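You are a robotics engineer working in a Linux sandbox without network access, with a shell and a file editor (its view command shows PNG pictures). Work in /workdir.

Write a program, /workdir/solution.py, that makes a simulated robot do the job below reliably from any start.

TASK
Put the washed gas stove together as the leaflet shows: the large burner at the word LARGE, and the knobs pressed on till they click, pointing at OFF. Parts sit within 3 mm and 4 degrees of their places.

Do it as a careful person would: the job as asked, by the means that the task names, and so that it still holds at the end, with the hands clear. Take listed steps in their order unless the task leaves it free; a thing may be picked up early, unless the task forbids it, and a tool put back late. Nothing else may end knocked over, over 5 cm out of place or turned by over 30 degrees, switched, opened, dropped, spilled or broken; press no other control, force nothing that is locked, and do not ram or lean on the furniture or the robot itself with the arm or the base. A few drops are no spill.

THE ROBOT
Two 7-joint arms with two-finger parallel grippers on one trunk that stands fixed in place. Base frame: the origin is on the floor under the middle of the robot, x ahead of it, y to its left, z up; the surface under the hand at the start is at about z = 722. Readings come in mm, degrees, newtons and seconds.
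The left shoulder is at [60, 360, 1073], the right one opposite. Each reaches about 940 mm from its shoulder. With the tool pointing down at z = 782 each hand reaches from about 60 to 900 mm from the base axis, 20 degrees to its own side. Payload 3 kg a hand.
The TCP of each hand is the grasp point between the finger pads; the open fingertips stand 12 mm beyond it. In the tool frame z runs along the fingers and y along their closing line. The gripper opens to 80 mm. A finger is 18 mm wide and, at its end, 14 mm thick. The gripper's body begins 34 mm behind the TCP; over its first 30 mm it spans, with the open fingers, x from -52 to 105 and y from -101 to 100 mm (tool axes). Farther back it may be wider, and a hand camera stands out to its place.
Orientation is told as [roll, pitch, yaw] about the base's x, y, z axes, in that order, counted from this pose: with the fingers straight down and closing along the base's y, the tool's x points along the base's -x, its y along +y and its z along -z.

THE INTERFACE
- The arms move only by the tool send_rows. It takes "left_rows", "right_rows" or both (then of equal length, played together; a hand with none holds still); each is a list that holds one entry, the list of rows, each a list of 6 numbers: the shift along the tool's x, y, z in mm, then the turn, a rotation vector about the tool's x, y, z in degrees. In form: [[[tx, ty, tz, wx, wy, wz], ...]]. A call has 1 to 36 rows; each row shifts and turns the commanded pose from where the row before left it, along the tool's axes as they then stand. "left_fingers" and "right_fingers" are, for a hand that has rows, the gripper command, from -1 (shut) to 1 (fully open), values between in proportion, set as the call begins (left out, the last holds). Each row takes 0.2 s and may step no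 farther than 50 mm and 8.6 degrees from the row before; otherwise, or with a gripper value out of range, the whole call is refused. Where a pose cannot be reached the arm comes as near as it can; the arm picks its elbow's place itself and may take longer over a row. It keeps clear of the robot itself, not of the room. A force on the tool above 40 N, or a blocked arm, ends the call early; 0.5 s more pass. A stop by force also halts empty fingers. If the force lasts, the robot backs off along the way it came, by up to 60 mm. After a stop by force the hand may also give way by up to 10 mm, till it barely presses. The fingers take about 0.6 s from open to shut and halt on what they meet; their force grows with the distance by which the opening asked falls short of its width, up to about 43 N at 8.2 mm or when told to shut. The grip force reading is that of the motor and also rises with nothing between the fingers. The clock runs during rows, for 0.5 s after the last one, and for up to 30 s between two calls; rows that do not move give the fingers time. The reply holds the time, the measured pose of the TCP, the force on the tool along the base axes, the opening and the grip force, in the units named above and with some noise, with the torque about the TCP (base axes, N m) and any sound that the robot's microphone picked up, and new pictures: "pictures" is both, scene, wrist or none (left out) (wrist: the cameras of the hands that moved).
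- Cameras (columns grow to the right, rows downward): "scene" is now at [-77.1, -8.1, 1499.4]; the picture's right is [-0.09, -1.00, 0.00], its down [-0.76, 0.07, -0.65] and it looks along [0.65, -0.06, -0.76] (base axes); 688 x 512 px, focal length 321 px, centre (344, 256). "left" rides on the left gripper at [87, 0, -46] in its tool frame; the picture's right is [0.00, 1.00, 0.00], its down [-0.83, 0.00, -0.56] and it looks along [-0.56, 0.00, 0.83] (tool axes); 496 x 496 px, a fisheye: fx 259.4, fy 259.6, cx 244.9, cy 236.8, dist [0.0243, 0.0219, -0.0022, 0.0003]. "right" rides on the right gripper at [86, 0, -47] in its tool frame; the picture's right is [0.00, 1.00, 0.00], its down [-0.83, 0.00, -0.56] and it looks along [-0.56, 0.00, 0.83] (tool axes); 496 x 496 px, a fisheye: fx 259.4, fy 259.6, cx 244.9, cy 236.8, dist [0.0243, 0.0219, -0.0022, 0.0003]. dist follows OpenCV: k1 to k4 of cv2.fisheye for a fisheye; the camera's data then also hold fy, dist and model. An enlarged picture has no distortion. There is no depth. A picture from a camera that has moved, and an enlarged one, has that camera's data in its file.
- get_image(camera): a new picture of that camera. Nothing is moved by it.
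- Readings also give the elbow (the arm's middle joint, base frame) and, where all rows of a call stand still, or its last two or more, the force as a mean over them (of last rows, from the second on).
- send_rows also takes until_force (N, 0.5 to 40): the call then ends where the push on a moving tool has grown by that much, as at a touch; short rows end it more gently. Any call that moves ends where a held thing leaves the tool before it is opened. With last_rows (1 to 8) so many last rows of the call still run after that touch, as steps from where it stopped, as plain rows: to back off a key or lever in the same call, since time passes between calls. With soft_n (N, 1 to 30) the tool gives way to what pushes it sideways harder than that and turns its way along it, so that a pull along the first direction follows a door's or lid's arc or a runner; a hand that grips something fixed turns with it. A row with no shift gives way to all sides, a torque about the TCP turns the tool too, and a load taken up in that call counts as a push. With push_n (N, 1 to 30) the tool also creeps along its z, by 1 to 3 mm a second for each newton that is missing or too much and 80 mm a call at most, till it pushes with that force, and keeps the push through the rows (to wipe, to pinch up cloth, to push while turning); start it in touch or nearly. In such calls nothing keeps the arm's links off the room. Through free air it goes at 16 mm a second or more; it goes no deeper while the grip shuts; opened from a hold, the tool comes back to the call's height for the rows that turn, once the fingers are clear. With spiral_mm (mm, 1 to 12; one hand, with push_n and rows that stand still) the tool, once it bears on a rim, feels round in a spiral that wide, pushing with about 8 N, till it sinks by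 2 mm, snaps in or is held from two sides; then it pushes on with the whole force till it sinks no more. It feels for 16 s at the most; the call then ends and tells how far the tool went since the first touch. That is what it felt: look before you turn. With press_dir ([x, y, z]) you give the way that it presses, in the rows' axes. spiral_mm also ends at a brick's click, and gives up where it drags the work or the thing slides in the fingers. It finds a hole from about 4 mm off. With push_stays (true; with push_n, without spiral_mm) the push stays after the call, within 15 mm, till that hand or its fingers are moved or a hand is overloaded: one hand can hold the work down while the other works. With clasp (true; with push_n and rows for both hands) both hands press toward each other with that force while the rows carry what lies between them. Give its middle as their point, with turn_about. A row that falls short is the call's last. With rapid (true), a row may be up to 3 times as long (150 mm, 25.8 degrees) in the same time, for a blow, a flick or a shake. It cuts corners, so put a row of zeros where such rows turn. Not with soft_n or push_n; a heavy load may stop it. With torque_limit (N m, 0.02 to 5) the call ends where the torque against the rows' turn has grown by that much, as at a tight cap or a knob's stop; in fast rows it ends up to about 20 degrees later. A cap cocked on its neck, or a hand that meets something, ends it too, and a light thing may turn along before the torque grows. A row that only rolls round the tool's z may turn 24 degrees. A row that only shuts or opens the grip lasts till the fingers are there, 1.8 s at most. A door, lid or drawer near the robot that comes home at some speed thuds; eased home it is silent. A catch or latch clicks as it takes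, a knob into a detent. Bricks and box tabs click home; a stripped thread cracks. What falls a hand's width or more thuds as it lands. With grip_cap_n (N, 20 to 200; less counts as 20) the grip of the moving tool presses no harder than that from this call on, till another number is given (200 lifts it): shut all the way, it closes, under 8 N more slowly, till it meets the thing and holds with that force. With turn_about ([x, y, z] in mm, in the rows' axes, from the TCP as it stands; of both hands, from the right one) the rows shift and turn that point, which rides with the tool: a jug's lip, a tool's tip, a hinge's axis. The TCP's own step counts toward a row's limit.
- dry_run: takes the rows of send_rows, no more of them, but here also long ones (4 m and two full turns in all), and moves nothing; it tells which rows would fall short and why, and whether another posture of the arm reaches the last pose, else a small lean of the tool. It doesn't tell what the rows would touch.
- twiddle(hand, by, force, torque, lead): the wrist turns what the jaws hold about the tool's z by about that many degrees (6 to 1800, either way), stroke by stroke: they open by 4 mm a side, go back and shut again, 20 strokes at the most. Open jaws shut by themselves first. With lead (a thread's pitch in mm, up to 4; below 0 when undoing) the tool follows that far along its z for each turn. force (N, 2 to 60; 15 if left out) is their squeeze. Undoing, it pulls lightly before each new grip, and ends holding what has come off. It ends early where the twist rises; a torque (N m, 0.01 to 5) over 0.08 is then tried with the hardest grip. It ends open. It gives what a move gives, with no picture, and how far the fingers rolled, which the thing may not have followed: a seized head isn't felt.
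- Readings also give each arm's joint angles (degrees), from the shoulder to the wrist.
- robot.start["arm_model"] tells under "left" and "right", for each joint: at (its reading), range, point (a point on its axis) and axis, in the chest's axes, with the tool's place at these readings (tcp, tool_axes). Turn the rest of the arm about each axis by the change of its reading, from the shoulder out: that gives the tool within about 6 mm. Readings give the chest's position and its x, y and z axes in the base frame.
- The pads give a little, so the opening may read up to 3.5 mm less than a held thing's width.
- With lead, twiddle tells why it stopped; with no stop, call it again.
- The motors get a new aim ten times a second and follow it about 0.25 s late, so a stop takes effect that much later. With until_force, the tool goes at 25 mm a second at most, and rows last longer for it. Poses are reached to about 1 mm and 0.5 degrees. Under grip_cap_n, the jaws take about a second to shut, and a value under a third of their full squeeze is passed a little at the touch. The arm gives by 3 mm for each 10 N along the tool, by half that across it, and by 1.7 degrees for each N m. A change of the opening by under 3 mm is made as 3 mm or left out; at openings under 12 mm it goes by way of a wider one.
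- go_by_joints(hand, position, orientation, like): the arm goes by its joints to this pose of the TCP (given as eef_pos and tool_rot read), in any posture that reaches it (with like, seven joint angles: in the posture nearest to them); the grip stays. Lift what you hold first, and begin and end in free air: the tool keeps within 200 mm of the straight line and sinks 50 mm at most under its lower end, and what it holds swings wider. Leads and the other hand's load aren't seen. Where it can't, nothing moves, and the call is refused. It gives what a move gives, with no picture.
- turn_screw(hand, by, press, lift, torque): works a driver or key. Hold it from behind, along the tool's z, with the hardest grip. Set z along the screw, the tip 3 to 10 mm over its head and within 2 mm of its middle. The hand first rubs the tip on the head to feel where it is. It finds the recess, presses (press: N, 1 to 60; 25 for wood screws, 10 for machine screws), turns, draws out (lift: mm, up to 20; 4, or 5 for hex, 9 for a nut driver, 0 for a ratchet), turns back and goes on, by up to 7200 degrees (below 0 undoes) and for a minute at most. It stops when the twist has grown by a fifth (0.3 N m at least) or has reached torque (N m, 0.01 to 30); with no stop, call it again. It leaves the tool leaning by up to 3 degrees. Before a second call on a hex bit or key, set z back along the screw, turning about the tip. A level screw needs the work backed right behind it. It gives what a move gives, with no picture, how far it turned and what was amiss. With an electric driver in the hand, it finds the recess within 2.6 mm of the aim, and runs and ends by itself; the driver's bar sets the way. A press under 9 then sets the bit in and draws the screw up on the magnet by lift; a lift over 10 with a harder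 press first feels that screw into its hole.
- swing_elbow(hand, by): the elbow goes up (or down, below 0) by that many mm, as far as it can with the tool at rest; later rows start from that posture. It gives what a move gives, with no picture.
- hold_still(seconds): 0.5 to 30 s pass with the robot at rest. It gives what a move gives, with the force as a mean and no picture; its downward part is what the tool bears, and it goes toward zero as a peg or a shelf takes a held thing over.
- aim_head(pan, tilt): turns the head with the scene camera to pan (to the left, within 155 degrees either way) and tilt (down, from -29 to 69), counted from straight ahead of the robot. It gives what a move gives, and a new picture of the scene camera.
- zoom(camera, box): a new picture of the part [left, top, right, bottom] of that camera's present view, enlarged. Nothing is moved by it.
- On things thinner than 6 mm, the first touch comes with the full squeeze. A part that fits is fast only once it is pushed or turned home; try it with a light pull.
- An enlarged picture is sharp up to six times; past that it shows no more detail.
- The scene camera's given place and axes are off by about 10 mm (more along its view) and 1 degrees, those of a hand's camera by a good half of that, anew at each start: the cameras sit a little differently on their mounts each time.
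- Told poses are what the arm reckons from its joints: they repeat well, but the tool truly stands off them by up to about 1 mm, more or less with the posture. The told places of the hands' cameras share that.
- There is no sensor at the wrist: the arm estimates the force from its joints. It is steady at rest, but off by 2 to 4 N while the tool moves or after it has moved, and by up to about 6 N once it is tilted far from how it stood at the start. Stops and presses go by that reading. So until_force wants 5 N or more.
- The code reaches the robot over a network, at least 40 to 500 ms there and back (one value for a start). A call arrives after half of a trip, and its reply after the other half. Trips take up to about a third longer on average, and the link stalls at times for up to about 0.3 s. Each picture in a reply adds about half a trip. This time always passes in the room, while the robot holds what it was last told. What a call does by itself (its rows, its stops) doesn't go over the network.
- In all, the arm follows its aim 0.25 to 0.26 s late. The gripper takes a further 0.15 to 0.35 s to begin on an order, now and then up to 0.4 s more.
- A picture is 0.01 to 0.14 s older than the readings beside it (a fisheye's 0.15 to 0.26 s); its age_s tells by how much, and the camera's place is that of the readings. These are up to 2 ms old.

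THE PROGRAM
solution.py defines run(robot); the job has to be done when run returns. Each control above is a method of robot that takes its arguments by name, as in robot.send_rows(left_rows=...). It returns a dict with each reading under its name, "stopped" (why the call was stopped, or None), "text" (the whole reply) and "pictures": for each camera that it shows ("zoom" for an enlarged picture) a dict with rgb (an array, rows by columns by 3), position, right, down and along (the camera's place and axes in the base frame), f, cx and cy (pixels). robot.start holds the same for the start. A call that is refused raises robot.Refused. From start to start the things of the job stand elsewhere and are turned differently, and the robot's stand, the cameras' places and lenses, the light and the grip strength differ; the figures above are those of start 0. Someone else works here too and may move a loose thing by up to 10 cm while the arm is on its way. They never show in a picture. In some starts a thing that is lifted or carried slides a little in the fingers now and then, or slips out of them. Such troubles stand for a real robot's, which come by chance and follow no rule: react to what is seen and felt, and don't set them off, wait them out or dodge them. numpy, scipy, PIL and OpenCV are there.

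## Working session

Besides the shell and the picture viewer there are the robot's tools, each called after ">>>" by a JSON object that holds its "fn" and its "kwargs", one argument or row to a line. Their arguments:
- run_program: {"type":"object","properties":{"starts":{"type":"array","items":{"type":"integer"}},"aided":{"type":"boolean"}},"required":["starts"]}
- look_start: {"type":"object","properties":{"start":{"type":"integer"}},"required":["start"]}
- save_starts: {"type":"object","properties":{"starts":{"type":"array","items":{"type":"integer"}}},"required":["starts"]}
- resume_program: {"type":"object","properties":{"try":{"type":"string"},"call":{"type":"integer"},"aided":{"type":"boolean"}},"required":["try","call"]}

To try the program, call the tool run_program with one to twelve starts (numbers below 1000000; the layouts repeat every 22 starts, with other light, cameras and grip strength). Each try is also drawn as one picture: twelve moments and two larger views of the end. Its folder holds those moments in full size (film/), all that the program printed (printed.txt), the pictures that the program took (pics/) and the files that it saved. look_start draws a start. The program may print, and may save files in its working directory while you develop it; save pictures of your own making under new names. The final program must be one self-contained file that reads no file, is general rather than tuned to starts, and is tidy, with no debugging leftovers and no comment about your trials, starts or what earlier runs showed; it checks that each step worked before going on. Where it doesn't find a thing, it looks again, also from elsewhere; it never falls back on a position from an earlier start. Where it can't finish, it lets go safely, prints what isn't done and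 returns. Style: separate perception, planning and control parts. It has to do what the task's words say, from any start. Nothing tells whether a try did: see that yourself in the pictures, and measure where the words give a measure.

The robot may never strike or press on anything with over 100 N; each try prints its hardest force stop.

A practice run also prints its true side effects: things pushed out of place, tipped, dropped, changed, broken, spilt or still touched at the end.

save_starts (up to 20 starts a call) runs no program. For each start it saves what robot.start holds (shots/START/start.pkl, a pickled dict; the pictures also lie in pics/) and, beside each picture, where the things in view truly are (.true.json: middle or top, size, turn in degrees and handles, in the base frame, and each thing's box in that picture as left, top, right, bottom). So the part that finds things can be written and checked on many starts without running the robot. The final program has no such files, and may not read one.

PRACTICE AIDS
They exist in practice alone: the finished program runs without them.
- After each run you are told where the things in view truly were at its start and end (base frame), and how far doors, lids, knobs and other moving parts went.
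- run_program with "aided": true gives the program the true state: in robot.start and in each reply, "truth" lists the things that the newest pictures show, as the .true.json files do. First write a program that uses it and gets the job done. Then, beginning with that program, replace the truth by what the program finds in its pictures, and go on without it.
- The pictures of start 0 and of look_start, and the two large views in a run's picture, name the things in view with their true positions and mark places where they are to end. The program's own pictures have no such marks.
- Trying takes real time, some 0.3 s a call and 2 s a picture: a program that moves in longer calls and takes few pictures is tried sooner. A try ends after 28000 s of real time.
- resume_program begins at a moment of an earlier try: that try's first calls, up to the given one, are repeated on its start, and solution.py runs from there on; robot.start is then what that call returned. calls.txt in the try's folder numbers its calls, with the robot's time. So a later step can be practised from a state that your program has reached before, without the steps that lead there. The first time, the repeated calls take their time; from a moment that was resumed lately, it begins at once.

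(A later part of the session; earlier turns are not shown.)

```bash
cd /workdir && cat src/e_plan.py
```

```text
# ======================================================================================
# Planning
# ======================================================================================

UPPER_ARM, FOREARM, WRIST_OFFSET, WRIST_TO_TCP = 326.6, 392.8, 88.0, 207.0
FOREARM_BALLS = np.array([(0, 0), (0, 45), (0, 90), (60, 0), (60, 75), (120, 0), (120, 60), (180, 20)])
ARM_RADIUS = 54.0
EASY_REACH = 330.0, 750.0
PRESSING_REACH = 400.0  # nearer than this an arm is folded too far to press evenly
PITCHES = 0, 10, 18, 24, 29, 33, 37, 42, -10, -18, -24
TIPPING_PITCHES = 0, 18, 26, 33, 42, 50, 58, -18, -26, -33, -40
CARRY_MARGIN, MEETING_MARGIN = 18.0, 155.0
FRONT_LANE = 122.0  # how far before the stove's middle a knob is carried along it
INNER_TABLE = (40, -440), (600, 440)    # corners in the stove's frame
RAKE_SLACK = 48.0   # how far a raked part trails behind the middle of the ring
STRAIN = 125.0      # the cost of a hold from which on a part is better pulled nearer first
HAND_SKIN = np.vstack([solid.skin(12) for solid in (*HAND_BODY, Drum(46, -160, -106, bore=40))])
HAND_SKIN = HAND_SKIN[(HAND_SKIN[:, 2] > -72) | (length(HAND_SKIN[:, :2]) > 45)]


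def tool_pose(place, yaw, pitch=0.0):
    """A pose of the tool pointing down; the pitch swings its fingers toward its camera's side."""
    return level_pose(place, yaw) @ turn(Y * pitch) @ TOOL_DOWN


def pitch_of(tool):
    return tilt_of(tool @ TOOL_DOWN)


def plumb(tool):
    return tool_pose(place_of(tool), yaw_of(tool @ TOOL_DOWN))


def raised(pose, by):
    return shift(z=by) @ pose


def backed_off(tool, by):
    return tool @ shift(z=-by)


def at_height(pose, height):
    return raised(pose, height - pose[2, 3])


def bearing(hand, place):
    return heading(place - SHOULDERS[hand])


def distance_from(hand, pose):
    return length((place_of(pose) - SHOULDERS[hand])[:2])


def nearest_hand(pose):
    return min(SIDES, key=lambda hand: distance_from(hand, pose))


def twist(hand, pose):
    """How far the last joint stands from the middle of its range."""
    return wrapped(yaw_of(pose @ TOOL_DOWN) - bearing(hand, place_of(pose)) + 45 * SIDES[hand])


def roomy_posture(hand, pose):
    """Roughly the joint angles that leave the arm the most room in this pose."""
    side, outward = SIDES[hand], bearing(hand, place_of(backed_off(pose, WRIST_TO_TCP)))
    across = -side * np.cross(direction(outward), pose[:3, 2])[2]
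    return np.array([-side * outward, 0, 0, 125, 110 * across, 60, side * twist(hand, pose) - 45 - 100 * across])


def wrist_of(hand, pose):
    flange = place_of(backed_off(pose, WRIST_TO_TCP))
    inward = SHOULDERS[hand] - flange
    return flange + WRIST_OFFSET * unit(inward - (inward @ pose[:3, 2]) * pose[:3, 2])


def forearm_of(hand, pose):
    """The centres of balls that fill the wrist and the forearm, which bulges on its inner side."""
    wrist = wrist_of(hand, pose)
    back = unit(SHOULDERS[hand] - wrist)
    inner = SIDES[hand] * unit(np.cross(back, pose[:3, 2]))
    return wrist + FOREARM_BALLS @ [back, inner]


def spare_reach(hand, pose):
    """By how much the arm falls short of being stretched; below 0 if it can't take the pose."""
    reach = wrist_of(hand, pose) - SHOULDERS[hand]
    stretch = length(reach)
    cosines = unit(reach) @ pose[:3, 2], (stretch ** 2 + FOREARM ** 2 - UPPER_ARM ** 2) / (2 * stretch * FOREARM)
    to_tool, to_forearm = np.degrees(np.arccos(np.clip(cosines, -1, 1)))
    across_trunk = -SIDES[hand] * bearing(hand, place_of(pose)) > 66
    if across_trunk or abs(twist(hand, pose)) > 150 or to_forearm - to_tool > 12 or stretch < 225:
        return -np.inf
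    return UPPER_ARM + FOREARM - stretch


def between(hand, start, end, shares):
    """Poses along a straight move that skirts the shoulder and turns the way the last joint allows."""
    def values(pose):
        yaw = twist(hand, pose) + bearing(hand, place_of(pose)) - 45 * SIDES[hand]
        return np.r_[place_of(pose), yaw, turn_vector(turn(-Z * yaw) @ pose @ TOOL_DOWN)]

    first, last = values(start), values(end)
    mixes = first + np.outer(shares, last - first)
    shoulder = SHOULDERS[hand][:2]
    nearest = min(EASY_REACH[0], length(first[:2] - shoulder), length(last[:2] - shoulder))
    outward = mixes[:, :2] - shoulder
    mixes[:, :2] = shoulder + unit(outward) * np.maximum(length(outward), nearest)[:, None]
    return [level_pose(mix[:3], mix[3]) @ turn(mix[4:]) @ TOOL_DOWN for mix in mixes]


def swing(hand, start, end):
    """The angle through which the tool turns on a straight move."""
    poses = between(hand, start, end, np.linspace(0, 1, 5))
    return sum(length(turn_vector(inverse(one) @ two)) for one, two in zip(poses, poses[1:]))


def viewpoints(hand, mount, obstacles, target, yaw, pitch, distance, slant):
    """Poses whose camera sees the target from a distance, slanted from the vertical.

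    Each asks less of the wrist than the one before.
    """
    wanted, skin = twist(hand, tool_pose(target, yaw)), np.vstack([HAND_SKIN, finger_skin(FULL_OPENING)])
    for limit, share in ((140, 1.0), (115, 0.5), (80, 0.0)):
        allowed = yaw + np.clip(wanted, -limit, limit) - wanted
        pose = tool_pose(np.zeros(3), allowed, pitch * share)
        eye = target + distance * transform(turn(Z * allowed) @ turn(-Y * slant), Z)
        pose = shift(*eye - place_of(pose @ mount)) @ pose
        outward = direction(bearing(hand, place_of(pose)))
        options = (shift(*outward * by) @ pose for by in sorted(span(600, 10), key=abs))
        yield from itertools.islice((option for option in options if 25 < spare_reach(hand, option) < 460
                                     and clearance(transform(option, skin), obstacles) > 25), 1)


def depth_behind(world, pose):
    """How far a pose lies behind the room in which the hand can turn without touching the leaflet."""
    back, _, height = transform(inverse(world.stove), place_of(pose))
    return max(back - 210, 0) if height < 220 else 0


def in_the_open(world, hand, pose):
    """The pose shifted to where the hand can turn: away from the leaflet, and within easy reach."""
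    pose = shift(*-depth_behind(world, pose) * world.stove[:3, 0]) @ pose
    distance = distance_from(hand, pose)
    return shift(*direction(bearing(hand, place_of(pose))) * (np.clip(distance, *EASY_REACH) - distance)) @ pose


def route(world, hand, start, end, height):
    """Waypoints from start to end that keep the tool at least at this height while it travels."""
    first, last = ends = [at_height(pose, max(pose[2, 3], height)) for pose in (start, end)]
    beside_leaflet = apart(first, last) > 30 and max(depth_behind(world, pose) for pose in ends) > 100
    detour = [in_the_open(world, hand, pose) for pose in ends] if beside_leaflet or swing(hand, *ends) > 6 else []
    waypoints = [end]
    for pose in reversed([first, *detour, last]):
        if not any(np.allclose(pose[:3, :3], other[:3, :3], atol=0.02)
                   and length(place_of(pose) - place_of(other)) < 6 for other in (start, waypoints[0])):
            waypoints.insert(0, pose)
    return waypoints


@dataclass
class Plan:
    """How one hand takes a part to its seat, or to a place from which it can get there."""
    hand: str
    part: Part
    manner: str                 # "carry" it, "tip" it up, "pass" it on, drag it by "hook" or "pinch", "rake" with it
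    hold: np.ndarray            # the tool's pose in the part's frame
    cost: float = 0.0
    goal: np.ndarray = None
    seat: Seat = None
    catch: Part = None          # another part that the move is to rake in or to free
    pull: np.ndarray = None     # the stroke of the rake from its goal on
    sequel: "Plan" = None       # how the other hand takes the part over

    @property
    def width(self):
        kind = self.part.kind
        return {"tip": 2 * kind.radius, "pass": kind.back_grip[0]}.get(self.manner, kind.grip_width)

    @property
    def opening(self):
        """The opening of the fingers as they come down."""
        return FULL_OPENING if self.manner == "hook" else min(self.width + 18, FULL_OPENING)


def cheapest_first(plans):
    return sorted((plan for plan in plans if plan.cost < np.inf), key=lambda plan: plan.cost)


def finger_drop(pitch):
    """How far the lowest corner of the fingers lies under the TCP."""
    return direction(abs(pitch))[:2] @ (FINGERTIP, 9)


def carrying_holds(part, pitch, outward):
    kind = part.kind
    height = Z * (kind.grip_floor + finger_drop(pitch))
    if kind is SUPPORT:
        return [tool_pose(direction(prong) * 48 + direction(yaw) * pitch / 5 + height, yaw, pitch)
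                for prong in range(0, 360, 90) for yaw in (prong, prong + 180)]
    return [tool_pose(height, yaw, pitch) for yaw in ((0, 180) if kind is KNOB else outward + np.arange(0, 360, 15))]


def pinching_holds(part, pitch, outward):
    """Holds on the side of a small round part by which it is pulled."""
    kind = part.kind
    if kind not in (*BASES, *RINGS, *CAPS):
        return []
    height = Z * (kind.height - 14 + finger_drop(pitch))
    return [tool_pose(height - direction(yaw) * (11 + kind.radius / 4), yaw + 180 * (pitch > 0), pitch)
            for yaw in outward + span(30, 7.5)]


def hooking_holds(part, pitch, outward):
    """Holds with one finger of the open hand inside the rim by which a part is pulled."""
    kind = part.kind
    if kind not in (PAN, SUPPORT, *RINGS):
        return []
    radius, height = (2, 10) if kind in RINGS else (kind.radius - 17, 4.5)
    tips = [Z * (height + finger_drop(pitch)) - direction(outward + aside) * radius for aside in span(15, 15)]
    return [tool_pose(tip, outward + 180 * (pitch > 0), pitch) @ shift(y=side * (FULL_OPENING / 2 + 7))
            for tip in tips for side in (-1, 1)]


def tipping_holds(part, pitch, outward):
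    """Holds across the waist of a toppled part, with the tool leaning by the pitch to any side."""
    if part.kind.waist is None or pitch < 0:
        return
    up = part.pose[2, :3]
    for way in outward + yaw_of(part.pose) + np.arange(0, 360 if pitch else 1, 20):
        back = transform(turn(Z * way) @ turn(Y * pitch), Z) @ part.pose[:3, :3]
        for flip in (0, 180):
            hold = tool_pose(Z * part.kind.waist, heading(back), np.degrees(np.arccos(np.clip(back[2], -1, 1))))
            hold = hold @ level_pose(-7 * Z, flip)
            lowest = (transform(hold, finger_skin(FULL_OPENING)) @ up).min() + part.kind.depth(part.pose)
            if lowest > -7:
                yield shift(*up * max(2 - lowest, 0)) @ hold


def passing_holds(part, pitch, outward):
    """Holds on a part that lies on its back."""
    _, floor, offset = part.kind.back_grip
    return [turn(180 * X) @ tool_pose(Z * (finger_drop(pitch) - floor), yaw, pitch) @ shift(y=aside)
            for yaw in outward + np.arange(0, 360, 15) for aside in {-offset, offset}]


HOLDS = {"carry": carrying_holds, "pinch": pinching_holds, "hook": hooking_holds, "tip": tipping_holds,
         "pass": passing_holds}


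@functools.cache
def finger_skin(opening):
    return np.vstack([box.skin(5) for box in finger_boxes(opening)])


def awkwardness(world, hand, tool, opening, obstacles, own=()):
    """What speaks against a pose of the tool at a part; infinite if it is out of reach or would touch something."""
    spare = min(spare_reach(hand, raised(tool, by)) for by in (0, 140))
    sideways = abs(np.cross(direction(bearing(hand, place_of(tool))), tool[:3, 2])[2])
    if spare < 1.5 or sideways > (0.42 if spare < 60 else 0.75):
        return np.inf
    tips = transform(tool, finger_skin(opening))
    fingers = clearance(tips, obstacles, 10)
    if fingers < -1 or tips[:, 2].min() < world.table:
        return np.inf
    body = transform(tool, HAND_SKIN)
    room = min(clearance(body, [*obstacles, *own], 20), body[:, 2].min() - world.table,
               clearance(forearm_of(hand, tool), obstacles, ARM_RADIUS + 20) - ARM_RADIUS)
    if room < 6:
        return np.inf
    flat_sight = max(-tool[2, 0], 0)
    return (pitch_of(tool) + 30 * sideways + 100 * flat_sight + max(25 - spare, 0) + abs(twist(hand, tool)) / 25
            + 2 * (20 - room) + 2 * (10 - fingers))


def distrust(part, hold):
    """What speaks against a hold that is much like one that has failed."""
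    gaps = [inverse(part.pose @ hold) @ miss for miss in part.misses]
    return 60 * sum(length(place_of(gap)) < 12 and length(turn_vector(gap)) < 25 for gap in gaps)


def pulling_way(world, hand, part):
    """The direction that leads a part out from under the stove, or else toward the hand's shoulder."""
    if not world.tucked(part):
        return -direction(bearing(hand, place_of(part.pose)))
    place = (inverse(world.stove) @ part.pose)[:2, 3]
    axis = np.argmax(np.abs(place) - STOVE_HALF)
    return np.sign(place[axis]) * world.stove[:3, axis]


def pickups(world, part, manner="carry"):
    """The ways to get at a part in this manner, the best first."""
    obstacles, own, plans = world.obstacles(part), part.solids(), []
    if manner == "carry" and world.tucked(part):
        return []
    if manner == "hook":
        obstacles, own = obstacles + own, []
    for hand in SIDES:
        outward = heading(-pulling_way(world, hand, part)) - yaw_of(part.pose)
        for pitch in PITCHES:
            holds = HOLDS[manner](part, pitch, outward)
            options = [Plan(hand, part, manner, hold, distrust(part, hold)) for hold in holds]
            for plan in options:
                plan.cost += awkwardness(world, hand, part.pose @ plan.hold, plan.opening, obstacles, own)
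            plans += cheapest_first(options)[:None if part.kind.symmetry or part.toppled else 2]
    return cheapest_first(plans)


def delivery(world, plan, pose, obstacles):
    """The plan with its goal at this pose, turned as suits the hand best."""
    place, step = place_of(pose), plan.seat and plan.seat.kind.symmetry or 15
    goals = [level_pose(place, yaw) @ shift(*-place) @ pose for yaw in np.arange(0, 360, step)]
    costs = [awkwardness(world, plan.hand, goal @ plan.hold, plan.opening, obstacles)
             + abs(twist(plan.hand, goal @ plan.hold) - twist(plan.hand, plan.part.pose @ plan.hold)) / 40
             if spare_reach(plan.hand, goal @ plan.hold) > 10 else np.inf for goal in goals]
    return replace(plan, cost=plan.cost + min(costs), goal=goals[np.argmin(costs)])


def blocked(world, seat, part):
    """Whether another loose part lies in the way down to the seat."""
    way = np.vstack([transform(raised(world.stove @ seat.local, by), seat.kind.skin) for by in range(0, 60, 10)])
    loose = [solid for other in world.loose_parts() if other is not part and not other.lost for solid in other.solids()]
    return clearance(way, loose) < 3


def direct_plans(world, options, seat):
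    """The best ways to take a part to a seat in one go."""
    if not options or blocked(world, seat, options[0].part):
        return []
    obstacles, pose, plans = world.obstacles(options[0].part), world.stove @ seat.local, []
< truncated lines 330-346 >
... else:
            inside, near = cv2.pointPolygonTest(world.extent, place[:2], True) > 35, obstacles
        if inside and clearance(place[None] + 5 * Z, near, 200) > kind.radius + 20:
            yield shift(*place)


def handy_spots(world, part, hands):
    """Free spots that lie some way apart, first those that the hands reach best."""
    def stretch(spot):
        return max(abs(distance_from(hand, spot) - 530) for hand in hands)

    spots = []
    for spot in sorted(free_spots(world, part), key=stretch):
        if len(spots) < 20 and all(apart(spot, other) > 50 for other in spots):
            spots.append(spot)
    return spots


def relay_plans(world, options, target, onward):
    """Ways to set a part down where the other hand, or a better hold, has onward plans to take it to the target."""
    if not options:
        return
    part = options[0].part
    ahead = replace(world, parts=world.others(part))
    for spot in handy_spots(world, part, (options[0].hand, nearest_hand(target))):
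        for plan in cheapest_first(delivery(world, option, spot, ahead.obstacles()) for option in options[:12])[:2]:
            if onward(ahead, pickups(ahead, Part(part.kind, plan.goal))):
                yield plan


def tipping_plans(world, part):
    """Ways to set a toppled part down on its edge, as near to upright as the hand can turn it."""
    obstacles, turns = world.obstacles(part), []
    for plan, pitch in itertools.product(pickups(world, part, "tip"), TIPPING_PITCHES):
        attitude = tool_pose(np.zeros(3), 0, pitch) @ inverse(plan.hold)
        attitude[:3, 3] = 0
        turns.append(replace(plan, cost=plan.cost + 10 * max(tilt_of(attitude), 12) + abs(pitch), goal=attitude))
    spots = {hand: handy_spots(world, part, [hand])[:8] for hand in SIDES}
    for plan in cheapest_first(turns)[:60]:
        poses = [world.lowered(part.kind, spot @ plan.goal) for spot in spots[plan.hand]]
        yield from cheapest_first(delivery(world, plan, pose, obstacles) for pose in poses)[:1]


def refuge(world, plan):
    """The plan with its goal at the nearest spot where the part can be left, or None."""
    obstacles = world.obstacles(plan.part)
    spots = sorted(free_spots(world, plan.part), key=lambda spot: apart(spot, plan.part.pose))
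    plans = (delivery(world, plan, spot, obstacles) for spot in spots)
    return next((plan for plan in plans if plan.cost < np.inf), None)


def passing_plans(world, part, seat):
    """Ways to hold a part that lies on its back out to the other hand, which takes it the right way up.

    A knob is then set down first, since its mark couldn't be seen when the hold was chosen.
    """
    def strain(hand, tool, best_twist):
        return abs(SIDES[hand] * twist(hand, tool) - best_twist) + 2 * pitch_of(tool)

    for plan in pickups(world, part, "pass")[:40]:
        meeting = shift(max(world.stove[0, 3], 520)) @ turn(90 * SIDES[plan.hand] * X)
        goal = min((meeting @ turn(Z * yaw) for yaw in range(0, 360, 15)),
                   key=lambda pose: strain(plan.hand, pose @ plan.hold, 10))
        fingers = [box.moved(plan.hold) for box in finger_boxes(plan.width)]
        options = [Plan(OTHER[plan.hand], part, "carry", hold) for hold in carrying_holds(part, 0, 0)]
        for option in options:
            room = clearance(transform(option.hold, finger_skin(option.width)), fingers, 15)
            option.cost = strain(option.hand, goal @ option.hold, 55) - 20 * room
        options = cheapest_first(options)[:4]
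        sequels = direct_plans(world, options, seat) if seat and part.kind is not KNOB else []
        if sequel := sequels[0] if sequels else refuge(world, options[0]):
            lowest = min(backed_off(goal @ one.hold, by)[2, 3] for one in (plan, sequel) for by in (0, 400))
            yield replace(plan, goal=raised(goal, world.top(part) + MEETING_MARGIN - lowest), sequel=sequel)


def far_out(part):
    return distance_from(nearest_hand(part.pose), part.pose) > 800


def free_run(world, plan, start, way, obstacles):
    """How far the plan's hand can slide its part that way from a pose."""
    room = min(clearance(transform(start, plan.part.kind.skin), obstacles) - 1, 12)
    for distance in range(0, 150, 10):
        pose = shift(*way * (distance + 10)) @ start
        if (clearance(transform(pose, plan.part.kind.skin), obstacles) < room
                or awkwardness(world, plan.hand, pose @ plan.hold, plan.opening, obstacles) == np.inf):
            break
    return distance


def dragging_plans(world, part):
    """Ways to pull a part over the table if it can't be lifted where it lies."""
    obstacles, plans = world.obstacles(part), []
    enough = part.kind.radius + 30 if world.tucked(part) else np.inf
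    for plan in pickups(world, part, "hook") + pickups(world, part, "pinch"):
        straight = pulling_way(world, plan.hand, part)
        for aside in span(60, 30) if plan.manner == "pinch" else (0,):
            way = transform(turn(Z * aside), straight)
            pull = way * min(free_run(world, plan, part.pose, way, obstacles), enough)
            if pull @ straight > 8:
                cost = plan.cost + abs(aside) / 2 - pull @ straight
                plans.append(replace(plan, cost=cost, goal=shift(*pull) @ part.pose))
    return cheapest_first(plans)


def raking_plans(world, options, catch):
    """Ways to lower a pan support's ring round a part beyond the fingers' reach, and pull it in."""
    if not options:
        return []
    hand, plans = nearest_hand(catch.pose), []
    obstacles, outward = world.obstacles(options[0].part, catch), bearing(hand, place_of(catch.pose))
    play = SUPPORT.solids[0].bore - catch.kind.radius
    middle = world.grounded(catch.pose @ shift(z=catch.kind.waist))
    for offset in -direction(outward + span(70, 10)) * (play - 6):
        pose = shift(*place_of(middle) + offset + 2 * Z)
        room = clearance(transform(pose, SUPPORT.skin), obstacles, 15)
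        holds = [plan for plan in options if plan.hand == hand and room > 6]
        for plan in cheapest_first(delivery(world, plan, pose, obstacles) for plan in holds)[:2]:
            for way in -direction(outward + span(80, 20)):
                pull = way * free_run(world, plan, plan.goal, way, obstacles)
                gain = distance_from(hand, middle) - distance_from(hand, shift(*pull - way * RAKE_SLACK) @ pose)
                if gain > 10 and length(pull) > 40:
                    cost = plan.cost - gain - 4 * room
                    plans.append(replace(plan, manner="rake", cost=cost, catch=catch, pull=pull))
    return cheapest_first(plans)


def fetching_plans(world, catch):
    """Ways to rake a part in, or to bring a rake within reach for that."""
    rakes = [pickups(world, part) for part in world.loose_parts() if part.kind is SUPPORT and not part.lost]
    onward = functools.partial(raking_plans, catch=catch)
    yield from cheapest_first(plan for options in rakes for plan in onward(world, options))[:8]
    for options in rakes:
        yield from itertools.islice(relay_plans(world, options, catch.pose, onward), 3)


def righting_plans(world, part, seat=None):
    if tilt_of(part.pose) > 100:
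        yield from itertools.islice(passing_plans(world, part, seat), 8)
    yield from itertools.islice(tipping_plans(world, part), 8)


def clearing_plans(world, part, seat):
    """Ways to put a loose part or a pan support aside that may bar the way to a part or to its seat."""
    def gap(other):
        distance = min(apart(other.pose, pose) for pose in (part.pose, world.stove @ seat.local))
        return distance - other.kind.radius - part.kind.radius

    for other in sorted(world.others(part), key=gap):
        if gap(other) < 19 and not other.lost and (other.kind is SUPPORT or other in world.loose_parts()):
            plans = (refuge(world, plan) for plan in pickups(world, other)[:4])
            for plan in righting_plans(world, other) if other.toppled else filter(None, plans):
                yield replace(plan, catch=part)


def moves_toward(world, part, seat):
    """Plans that take a part to its seat or make that easier, the best first."""
    options, onward = pickups(world, part), functools.partial(direct_plans, seat=seat)
    if part.toppled:
        yield from righting_plans(world, part, seat)
    elif part.kind is SUPPORT and sits_in(part.pose, world, seat):
        middle = level_pose(place_of(world.stove @ seat.local), yaw_of(part.pose))
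        yield from (replace(plan, manner="pinch", goal=middle, seat=seat) for plan in options[:6])
    elif world.tucked(part) or far_out(part) and all(plan.cost > STRAIN for plan in options):
        yield from dragging_plans(world, part)[:6]
    by_hand = [[plan for plan in options if plan.hand == hand]
               for hand in sorted(SIDES, key=lambda hand: distance_from(hand, part.pose))]
    yield from cheapest_first(plan for own in by_hand for plan in onward(world, own)[:3])
    for own in by_hand:
        yield from itertools.islice(relay_plans(world, own, world.stove @ seat.local, onward), 4)


def exposure(world, pose):
    """How far a pose lies outside the inner part of the table, from where nothing is likely to roll off."""
    place = (inverse(world.stove) @ pose)[:2, 3]
    return 0.0 if world.over_stove(place_of(pose)) else length(place - np.clip(place, *INNER_TABLE))


def matching(world, seats):
    """Pairs of a loose part and a seat that are the least trouble in all, the easiest first."""
    parts = [part for part in world.loose_parts() if not part.lost and any(seat.kind is part.kind for seat in seats)]
    options = {part: pickups(world, part) for part in parts}
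    costs = {(part, seat): min([400, *(plan.cost for plan in direct_plans(world, options[part], seat))])
             for part in parts for seat in seats if seat.kind is part.kind}
    choices = [list(zip(order, places)) for order in itertools.permutations(parts)
               for places in itertools.permutations(seats)]
    best = min(choices, key=lambda pairs: sum(costs.get(pair, 2000) for pair in pairs))
    return sorted((pair for pair in best if pair in costs), key=costs.get)


def next_moves(world, seats):
    """Plans that bring the step forward, the best first."""
    pairs = matching(world, seats)

    def can_wait(pair):
        """A part can't if it has fallen, or if the others will bar the way to it once they are in place."""
        part, seat = pair
        placed = {other: Part(other.kind, world.stove @ place.local) for other, place in pairs if other is not part}
        later = replace(world, parts=[placed.get(other, other) for other in world.parts])
        return not world.askew(part) and (not far_out(part) or any(moves_toward(later, part, seat)))

    for part, seat in sorted(pairs, key=lambda pair: (can_wait(pair), exposure(world, pair[0].pose))):
        yield from moves_toward(world, part, seat)
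    for part, _ in pairs:
        if far_out(part) and part.kind.waist:
            yield from fetching_plans(world, part)
    for part, seat in pairs:
        if not part.toppled and not pickups(world, part):
            yield from righting_plans(world, part)
        yield from clearing_plans(world, part, seat)


def has_room(world, plan, tool, obstacles):
    """Whether the hand can hold its part at this pose with neither touching anything."""
    return (clearance(transform(tool @ inverse(plan.hold), plan.part.kind.skin), obstacles) > 12
            and awkwardness(world, plan.hand, tool, plan.opening, obstacles) < np.inf)


def sighting_pose(world, plan, lens, mount, height):
    """A pose over the stove, near the seat, from which the camera sees both the held part and what guides it."""
    above = at_height(plan.goal, height)
    if plan.seat is None:
        return above @ plan.hold
    ahead = -unit((above @ plan.hold)[:3, 0] * (1, 1, 0))
    guide = transform(world.stove @ plan.seat.guide_local, plan.seat.guide.points)
    obstacles = world.obstacles(plan.part)

    def worth(pose):
        lens.pose = pose @ plan.hold @ mount
        shown = lens.sees(guide, plan.part.kind.shape.moved(pose).solids + hand_blinds(pose @ plan.hold, plan.opening))
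        return shown.mean() + min(shown.mean(), 0.25) * 3 - apart(pose, above) / 250

    poses = [shift(*offset) @ above for offset in lattice((ahead, np.cross(Z, ahead)), (120, 120), (10, 40))]
    poses = sorted((pose for pose in poses if world.over_stove(place_of(pose), 15)), key=worth, reverse=True)
    return next((pose for pose in poses if has_room(world, plan, pose @ plan.hold, obstacles)), above) @ plan.hold


def lane_route(world, plan, start, end):
    """Waypoints along the stove's front, or None if something is in the way."""
    def in_lane(pose):
        aside = np.clip((inverse(world.stove) @ pose)[1, 3], -STOVE_HALF[1], STOVE_HALF[1])
        return shift(*(transform(world.stove, (-FRONT_LANE, aside, 0)) - place_of(end))[:2]) @ end

    obstacles = world.obstacles(plan.part)
    waypoints = [*route(world, plan.hand, start, in_lane(start), end[2, 3]), in_lane(end), end]
    tools = (tool for leg in zip(waypoints, waypoints[1:]) for tool in between(plan.hand, *leg, np.linspace(0, 1, 20)))
    return waypoints if all(has_room(world, plan, tool, obstacles) for tool in tools) else None


def inward_route(world, plan, start):
    """Waypoints that take a part away from the table's edge, low over the table, as far as there is room."""
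    def risk(tool):
        return exposure(world, tool @ inverse(plan.hold)) + apart(tool, start) / 4

    obstacles, first = world.obstacles(plan.part), raised(start, 30)
    rays = ([shift(*way * distance) @ first for distance in range(15, 270, 15)]
            for way in direction(yaw_of(world.stove) + span(90, 22.5)))
    free = (itertools.takewhile(lambda tool: risk(tool) < risk(first) and has_room(world, plan, tool, obstacles), ray)
            for ray in rays)
    last = min(itertools.chain([first], *free), key=risk)
    return [first, last] if risk(last) < risk(first) - 20 else []


def carrying_routes(world, plan, start, lens, mount):
    """Waypoints for the loaded hand: first the ways on which a slip would do the least harm, last the plain one.

    A knob had best go low and before the burners, since it could hardly be got out of one.
    """
    kind, inward = plan.part.kind, inward_route(world, plan, start)
    sag = max(kind.depth(pose) for pose in (plan.part.pose, plan.goal))
    end = sighting_pose(world, plan, lens, mount, world.top(plan.part) + sag + CARRY_MARGIN)
    if kind is KNOB and plan.seat:
        low = sighting_pose(world, plan, lens, mount, plan.goal[2, 3] + kind.height + CARRY_MARGIN)
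        if lane := lane_route(world, plan, [start, *inward][-1], low):
            yield inward + lane
    if inward:
        yield inward + route(world, plan.hand, inward[-1], end, end[2, 3])
    yield route(world, plan.hand, start, end, end[2, 3])
```

```bash
cd /workdir && cat src/b_models.py && sed -n 325,350p src/e_plan.py
```

```text
# ======================================================================================
# Models of the parts, the stove and the hands
# ======================================================================================


def round_shape(profile, rims, black=False):
    """A turned thing; rims are the corners of its profile that show as edges."""
    edges = [circle(*profile[rim], np.clip(profile[rim][0] / 9, 0.8, 6)) for rim in rims]
    return Shape(edges, [Lathe(profile)], black)


def polygon_edges(corners, step):
    return [stroke(corners[index - 1], corner, step) for index, corner in enumerate(corners)]


def box_edges(boxes, step):
    return [stroke(*ends, step) for box in boxes for ends in box.edges() if length(ends[1] - ends[0]) > 8]


@dataclass(eq=False)
class Kind:
    """A sort of part. Its frame lies in the middle of its foot, with z up."""
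    name: str
    shape: Shape
    radius: float
    height: float
    circles: list           # (radius, height) of the circles by which it is spotted
    colour: str
    face: tuple             # (radius, height) of a circle that shows the colour
    grip_width: float
    grip_floor: float       # height of the fingertips in the grip
    seat_height: float      # height of its foot over the stove top once it is in place
    engagement: float       # length of the last stretch down, along which it is guided
    back_grip: tuple        # width, height of the fingertips and offset from the middle of a grip from underneath
    symmetry: float = 0.0   # the turn after which it is the same again; 0 if it is round
    waist: float = None     # height at which it is widest, if the fingers can span it there
    blunt: tuple = ()       # corners of its profile that don't show as edges
    solids: list = None

    def __post_init__(self):
        self.solids = self.solids or [Drum(self.radius, 0, self.height)]
        self.skin = np.vstack([solid.skin(10) for solid in self.solids])

    def all_round(self):
        """Its shape with the edges that show from any side."""
        body, *boxes = self.shape.solids
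        turned = round_shape(body.profile, np.setdiff1d(np.flatnonzero(body.profile[:-1, 0]), self.blunt))
        return Shape([(turned.points, turned.tangents), *box_edges(boxes, self.radius / 15)], self.shape.solids,
                     self.colour == "black")

    def depth(self, pose):
        """How far its lowest point lies under its frame."""
        return -(self.all_round.points @ pose[2, :3]).min()


def drip_pan():
    profile = [(72.6, 0), (76.5, 9), (74.5, 9), (72.5, 3), (27, 3), (27, 14), (21.6, 14), (21.6, 1.2),
               (22.8, 0), (72.6, 0)]
    solids = [Drum(76.5, 0, 9, bore=72.5), Drum(73, 0, 3), Drum(27, 0, 14)]
    return Kind("drip pan", round_shape(profile, range(1, 8)), 76.5, 14, [(75.5, 9), (21.6, 15)],
                "steel", (50, 3), grip_width=53, grip_floor=4.5, seat_height=0, engagement=16,
                back_grip=(56.5, 10, 48), blunt=(8,), solids=solids)


def burner_base(size, radius):
    profile = [(0, 0), (15, 0), (15, 14), (radius - 5, 14), (radius, 21), (radius, 33), (radius - 4.05, 33),
               (radius - 5.05, 32), (radius - 5.05, 27), (11, 27.2), (0, 27.2)]
    return Kind(f"{size} burner base", round_shape(profile, range(4, 10)), radius, 33,
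                [(radius, 33), (radius - 5, 33), (11, 27)], "steel", (16, 27),
                grip_width=2 * radius, grip_floor=19, seat_height=2, engagement=14,
                back_grip=(2 * radius, 31.5, 0), waist=27, blunt=(3,), solids=[Drum(15, 0, 17), Drum(radius, 17, 33)])


def flame_ring(size, radius):
    profile = [(12.5, 0), (radius - 5.7, 0), (radius - 5.7, 5), (radius, 5), (radius, 15.1),
               (radius - 1.9, 17), (13.5, 17), (12.5, 16), (12.5, 0)]
    return Kind(f"{size} flame ring", round_shape(profile, range(3, 9)), radius, 17,
                [(radius, 15), (12.5, 15)], "brass", (19, 17),
                grip_width=2 * radius, grip_floor=6, seat_height=30, engagement=5,
                back_grip=(2 * radius, 15.5, 0), waist=10, solids=[Drum(radius, 0, 17, bore=12.5)])


def burner_cap(size, radius):
    profile = [(0, 0), (11.7, 0), (11.7, 8), (radius, 8), (radius, 15.1), (radius - 4, 16.5), (0, 16.5)]
    return Kind(f"{size} burner cap", round_shape(profile, (3, 4), black=True), radius, 16.5, [(radius, 15)],
                "black", (radius - 5, 16), grip_width=2 * radius, grip_floor=8.5, seat_height=39,
                engagement=8, back_grip=(2 * radius, 15, 0), waist=11.5)


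def pan_support():
    ring = round_shape([(70, 0), (70, 9), (63.4, 9), (63.4, 0), (70, 0)], range(4))
    prongs = [Box(low, high, turn(Z * angle)) for angle in (0, 90, 180, 270)
              for low, high in (((38.4, -2.3, 46.5), (68.3, 2.3, 62)), ((61.8, -2.3, 8), (68.3, 2.3, 48)))]
    shape = Shape([(ring.points, ring.tangents), *box_edges(prongs, 4)], [*ring.solids, *prongs], black=True)
    return Kind("pan support", shape, 70, 62, [(70, 5), (63.4, 5)], "black", (66.7, 8), grip_width=5,
                grip_floor=45, seat_height=3, engagement=6, back_grip=(7.5, 14, 66.5), symmetry=90,
                solids=[Drum(70, 0, 9, bore=63.4), *prongs])


def stove_knob():
    """The knob's white mark points along x."""
    body = round_shape([(0, 0), (19, 0), (19, 7), (16.9, 15), (0, 15)], (1, 3))
    mark = polygon_edges([(2.2, -1.7, 29.3), (15.9, -1.7, 29.3), (15.9, 1.7, 29.3), (2.2, 1.7, 29.3)], 0.6)
    ridges = [stroke((-17, side, 28.6), (17, side, 28.6), 2) for side in (-5.8, 5.8)]
    shape = Shape([(body.points, body.tangents), *mark, *ridges],
                  [*body.solids, Box((-16.8, -5.8, 15), (16.8, 5.8, 28.6))])
    return Kind("knob", shape, 19, 29, [(18.3, 9)], "black", (12, 15), grip_width=12, grip_floor=17,
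                seat_height=2, engagement=14, back_grip=(38, 12, 0), symmetry=360, waist=5)


PAN, SUPPORT, KNOB = drip_pan(), pan_support(), stove_knob()
BASES = burner_base("large", 34), burner_base("small", 27)
RINGS = flame_ring("large", 34), flame_ring("small", 27)
CAPS = burner_cap("large", 30), burner_cap("small", 23)
KINDS = PAN, *BASES, *RINGS, *CAPS, SUPPORT, KNOB

# The stove's frame lies in the middle of its top; x leads from the knobs to their OFF marks.
STOVE_HEIGHT = 72.0
STOVE_HALF = np.array([154.0, 279.0])
STOVE_BODY = [Box((*-STOVE_HALF, -50), (*STOVE_HALF, 0)), Box((150, -250, -55), (185, -215, -25))]
UNDER_STOVE = Box((*-STOVE_HALF, -STOVE_HEIGHT), (*STOVE_HALF, -50))
BURNERS = [shift(-20, 190), shift(65, 0), shift(-20, -190)]
BURNER_WORDS = [burner @ shift(-86.5) for burner in BURNERS]
SPINDLES = [shift(-112, 65), shift(-112, 0), shift(-112, -65)]
SOCKET = round_shape([(21, 0), (21, 15), (20, 16), (16.9, 16), (15.7, 14.8), (15.7, 0.3), (0, 0.3)], range(5))
SPINDLE = joined([round_shape([(12, 0), (11, 2), (3, 2), (3, 15), (2, 16), (0, 16)], (1, 3)),
                  Shape(polygon_edges([(21.6, 0, 0.4), (28.4, 3.3, 0.4), (28.4, -3.3, 0.4)], 0.5), [])])
STOVE_FITTINGS = joined([SOCKET.moved(pose) for pose in BURNERS] + [SPINDLE.moved(pose) for pose in SPINDLES])
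STOVE_CORNERS = [(*(STOVE_HALF * signs), 0) for signs in ((1, 1), (1, -1), (-1, -1), (-1, 1))]
STOVE = joined([STOVE_FITTINGS, Shape(polygon_edges(STOVE_CORNERS, 1.5), [])])
ROUGH_TABLE_HEIGHT = 722.0

LEAFLET_LEAN = 30.0
LEAFLET = Box((0, -215, -140), (315, 215, 0))

SHOULDERS = {"left": np.array([60.0, 360.0, 1073.0]), "right": np.array([60.0, -360.0, 1073.0])}
SIDES = {"left": 1, "right": -1}
OTHER = {"left": "right", "right": "left"}
FULL_OPENING = 80.0
FINGERTIP = 12.0
HAND_BODY = [Box((-18, -102, -110), (18, 102, -34)), Box((-53, -17, -83), (-18, 17, -45)),
             Box((-14, -14, -14), (14, 14, 14), shift(92, 0, -65) @ turn(-34 * Y))]


def finger_boxes(opening):
    gap = opening / 2
    return [Box((-half, side * (gap + inner), back), (half, side * (gap + outer), front))
            for side in (-1, 1)
            for half, inner, outer, back, front in ((9, 0, 14, -6, FINGERTIP), (10, 8, 20, -15, -6),
                                                    (11, 12, 26, -34, -15))]


def hand_blinds(tool, opening):
    """The parts of a hand that block its own camera's view."""
    return [Box(-box.half - 0.8, box.half + 0.8, tool @ box.pose) for box in HAND_BODY[:1] + finger_boxes(opening)]


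@dataclass(eq=False)
class Part:
    kind: Kind
    pose: np.ndarray = None     # where it was last known to be
    lost: bool = True
    misses: list = field(default_factory=list)      # poses of the tool in which taking it has failed

    @property
    def toppled(self):
        return tilt_of(self.pose) > 35

    @property
    def shape(self):
        return self.kind.all_round if self.toppled else self.kind.shape

    def solids(self):
        return [solid.moved(self.pose) for solid in self.kind.solids]


@dataclass(eq=False)
class Seat:
    """A place on the stove for one part, with the thing that guides the part there."""
    kind: Kind
    name: str
    local: np.ndarray           # the part's pose in the stove's frame
    guide: Shape
    guide_local: np.ndarray
    below: "Seat" = None        # the seat that has to be filled first
    part: Part = None


def leaflet_steps(large_burner):
    """The seats of each step of the leaflet."""
    names = "left", "middle", "right"
    steps, below = [], [None] * 3
    for sizes in ((PAN, PAN), BASES, RINGS, CAPS, (SUPPORT, SUPPORT)):
        step = []
        for index, burner in enumerate(BURNERS):
            kind = sizes[index != large_burner]
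            local = burner @ level_pose(Z * kind.seat_height, 45 if kind is SUPPORT else 0)
            if sizes in (RINGS, CAPS):
                guide = below[index].kind.shape, below[index].local
            else:
                guide = PAN.shape if kind is SUPPORT else SOCKET, burner
            step.append(Seat(kind, f"{names[index]} burner", local, *guide, below[index]))
        steps.append(step)
        below = step
    steps.append([Seat(KNOB, f"{name} spindle", spindle @ shift(z=KNOB.seat_height), SPINDLE, spindle)
                  for name, spindle in zip(names, SPINDLES)])
    return steps


def open_seats(step):
    return [seat for seat in step if seat.part is None and (seat.below is None or seat.below.part)]


@dataclass
class World:
    """What is known of the things on the table."""
    stove: np.ndarray = None
    leaflet: Box = None
    parts: list = field(default_factory=list)
    seats: list = field(default_factory=list)
    extent: np.ndarray = None   # an outline within which there is table

    @property
    def table(self):
        return self.stove[2, 3] - STOVE_HEIGHT

    def top(self, *parts):
        """The height of the tallest thing, the leaflet and the given parts aside."""
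        return max([self.stove[2, 3] + 16, *(part.pose[2, 3] + part.kind.height for part in self.others(*parts))])

    def over_stove(self, places, margin=0.0):
        return (np.abs(transform(inverse(self.stove), places)[..., :2]) < STOVE_HALF - margin).all(-1)

    def floor_under(self, places):
        return self.table + STOVE_HEIGHT * (self.over_stove(places) & (places[..., 2] > self.table + 30))

    def grounded(self, pose):
        """The upright pose on the table or the stove's top under this one."""
        return level_pose((*pose[:2, 3], self.floor_under(place_of(pose))), yaw_of(pose))

    def lowered(self, kind, pose):
        """The pose at the height at which a part touches the table or the stove's top."""
        return shift(z=self.floor_under(place_of(pose)) + kind.depth(pose) - pose[2, 3]) @ pose

    def askew(self, part):
        """Whether the part rests in any other way than upright on the bare table or stove top."""
        return (tilt_of(part.pose) > 2.5 or abs(part.pose[2, 3] - self.floor_under(place_of(part.pose))) > 2.5
                or any(apart(part.pose, self.stove @ fitting) < 10 for fitting in BURNERS + SPINDLES))

    def tucked(self, part):
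        """Whether the part reaches under the stove's edge."""
        skin = transform(inverse(self.stove) @ part.pose, part.kind.skin)
        return not self.askew(part) and UNDER_STOVE.distance(skin).min() < 2

    def loose_parts(self):
        return [part for part in self.parts if all(seat.part is not part for seat in self.seats)]

    def unseat(self, part):
        for seat in self.seats:
            if seat.part is part:
                seat.part = None

    def furniture(self):
        return [box.moved(self.stove) for box in STOVE_BODY] + ([self.leaflet] if self.leaflet else [])

    def others(self, *parts):
        return [other for other in self.parts if other not in parts and other.pose is not None]

    def solids(self, *parts):
        """Everything on the table but the given parts."""
        fittings = [Drum(21, -16, 16, self.stove @ pose) for pose in BURNERS]
        fittings += [Drum(4, -16, 16, self.stove @ pose) for pose in SPINDLES]
        return self.furniture() + fittings + [solid for other in self.others(*parts) for solid in other.solids()]

    def obstacles(self, *parts):
        """What a hand that comes from above has to keep clear of, the given parts aside."""
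        return self.solids(*parts) + [UNDER_STOVE.moved(self.stove)]

    def cover(self, pose, part=None):
        """What may hide something at the pose from a camera."""
        near = [other for other in self.others(part) if apart(other.pose, pose) < other.kind.radius + 110]
        return self.furniture() + [solid.moved(other.pose) for other in near
                                   for solid in other.kind.shape.solids]


def direct_plans(world, options, seat):
    """The best ways to take a part to a seat in one go."""
    if not options or blocked(world, seat, options[0].part):
        return []
    obstacles, pose, plans = world.obstacles(options[0].part), world.stove @ seat.local, []
    for option in options:
        if len(plans) >= 2 and option.cost > plans[0].cost:
            break
        cramp = max(PRESSING_REACH - distance_from(option.hand, pose), 0) * (seat.kind is KNOB)
        plan = delivery(world, replace(option, seat=seat, cost=option.cost + cramp), pose, obstacles)
        plans = cheapest_first([*plans, plan])
    return plans


def free_spots(world, part):
    """Poses on the table or on the stove's top where the part can stand with room around it."""
    kind, obstacles, on_top = part.kind, world.obstacles(part), world.solids(part)[len(STOVE_BODY):]
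    for place in plane_grid(world.stove, 300, 660, 30).reshape(-1, 3):
        place[2] = world.floor_under(place)
        if place[2] > world.table:
            inside, near = world.over_stove(place, kind.radius + 8), on_top
        else:
            inside, near = cv2.pointPolygonTest(world.extent, place[:2], True) > 35, obstacles
        if inside and clearance(place[None] + 5 * Z, near, 200) > kind.radius + 20:
            yield shift(*place)
```

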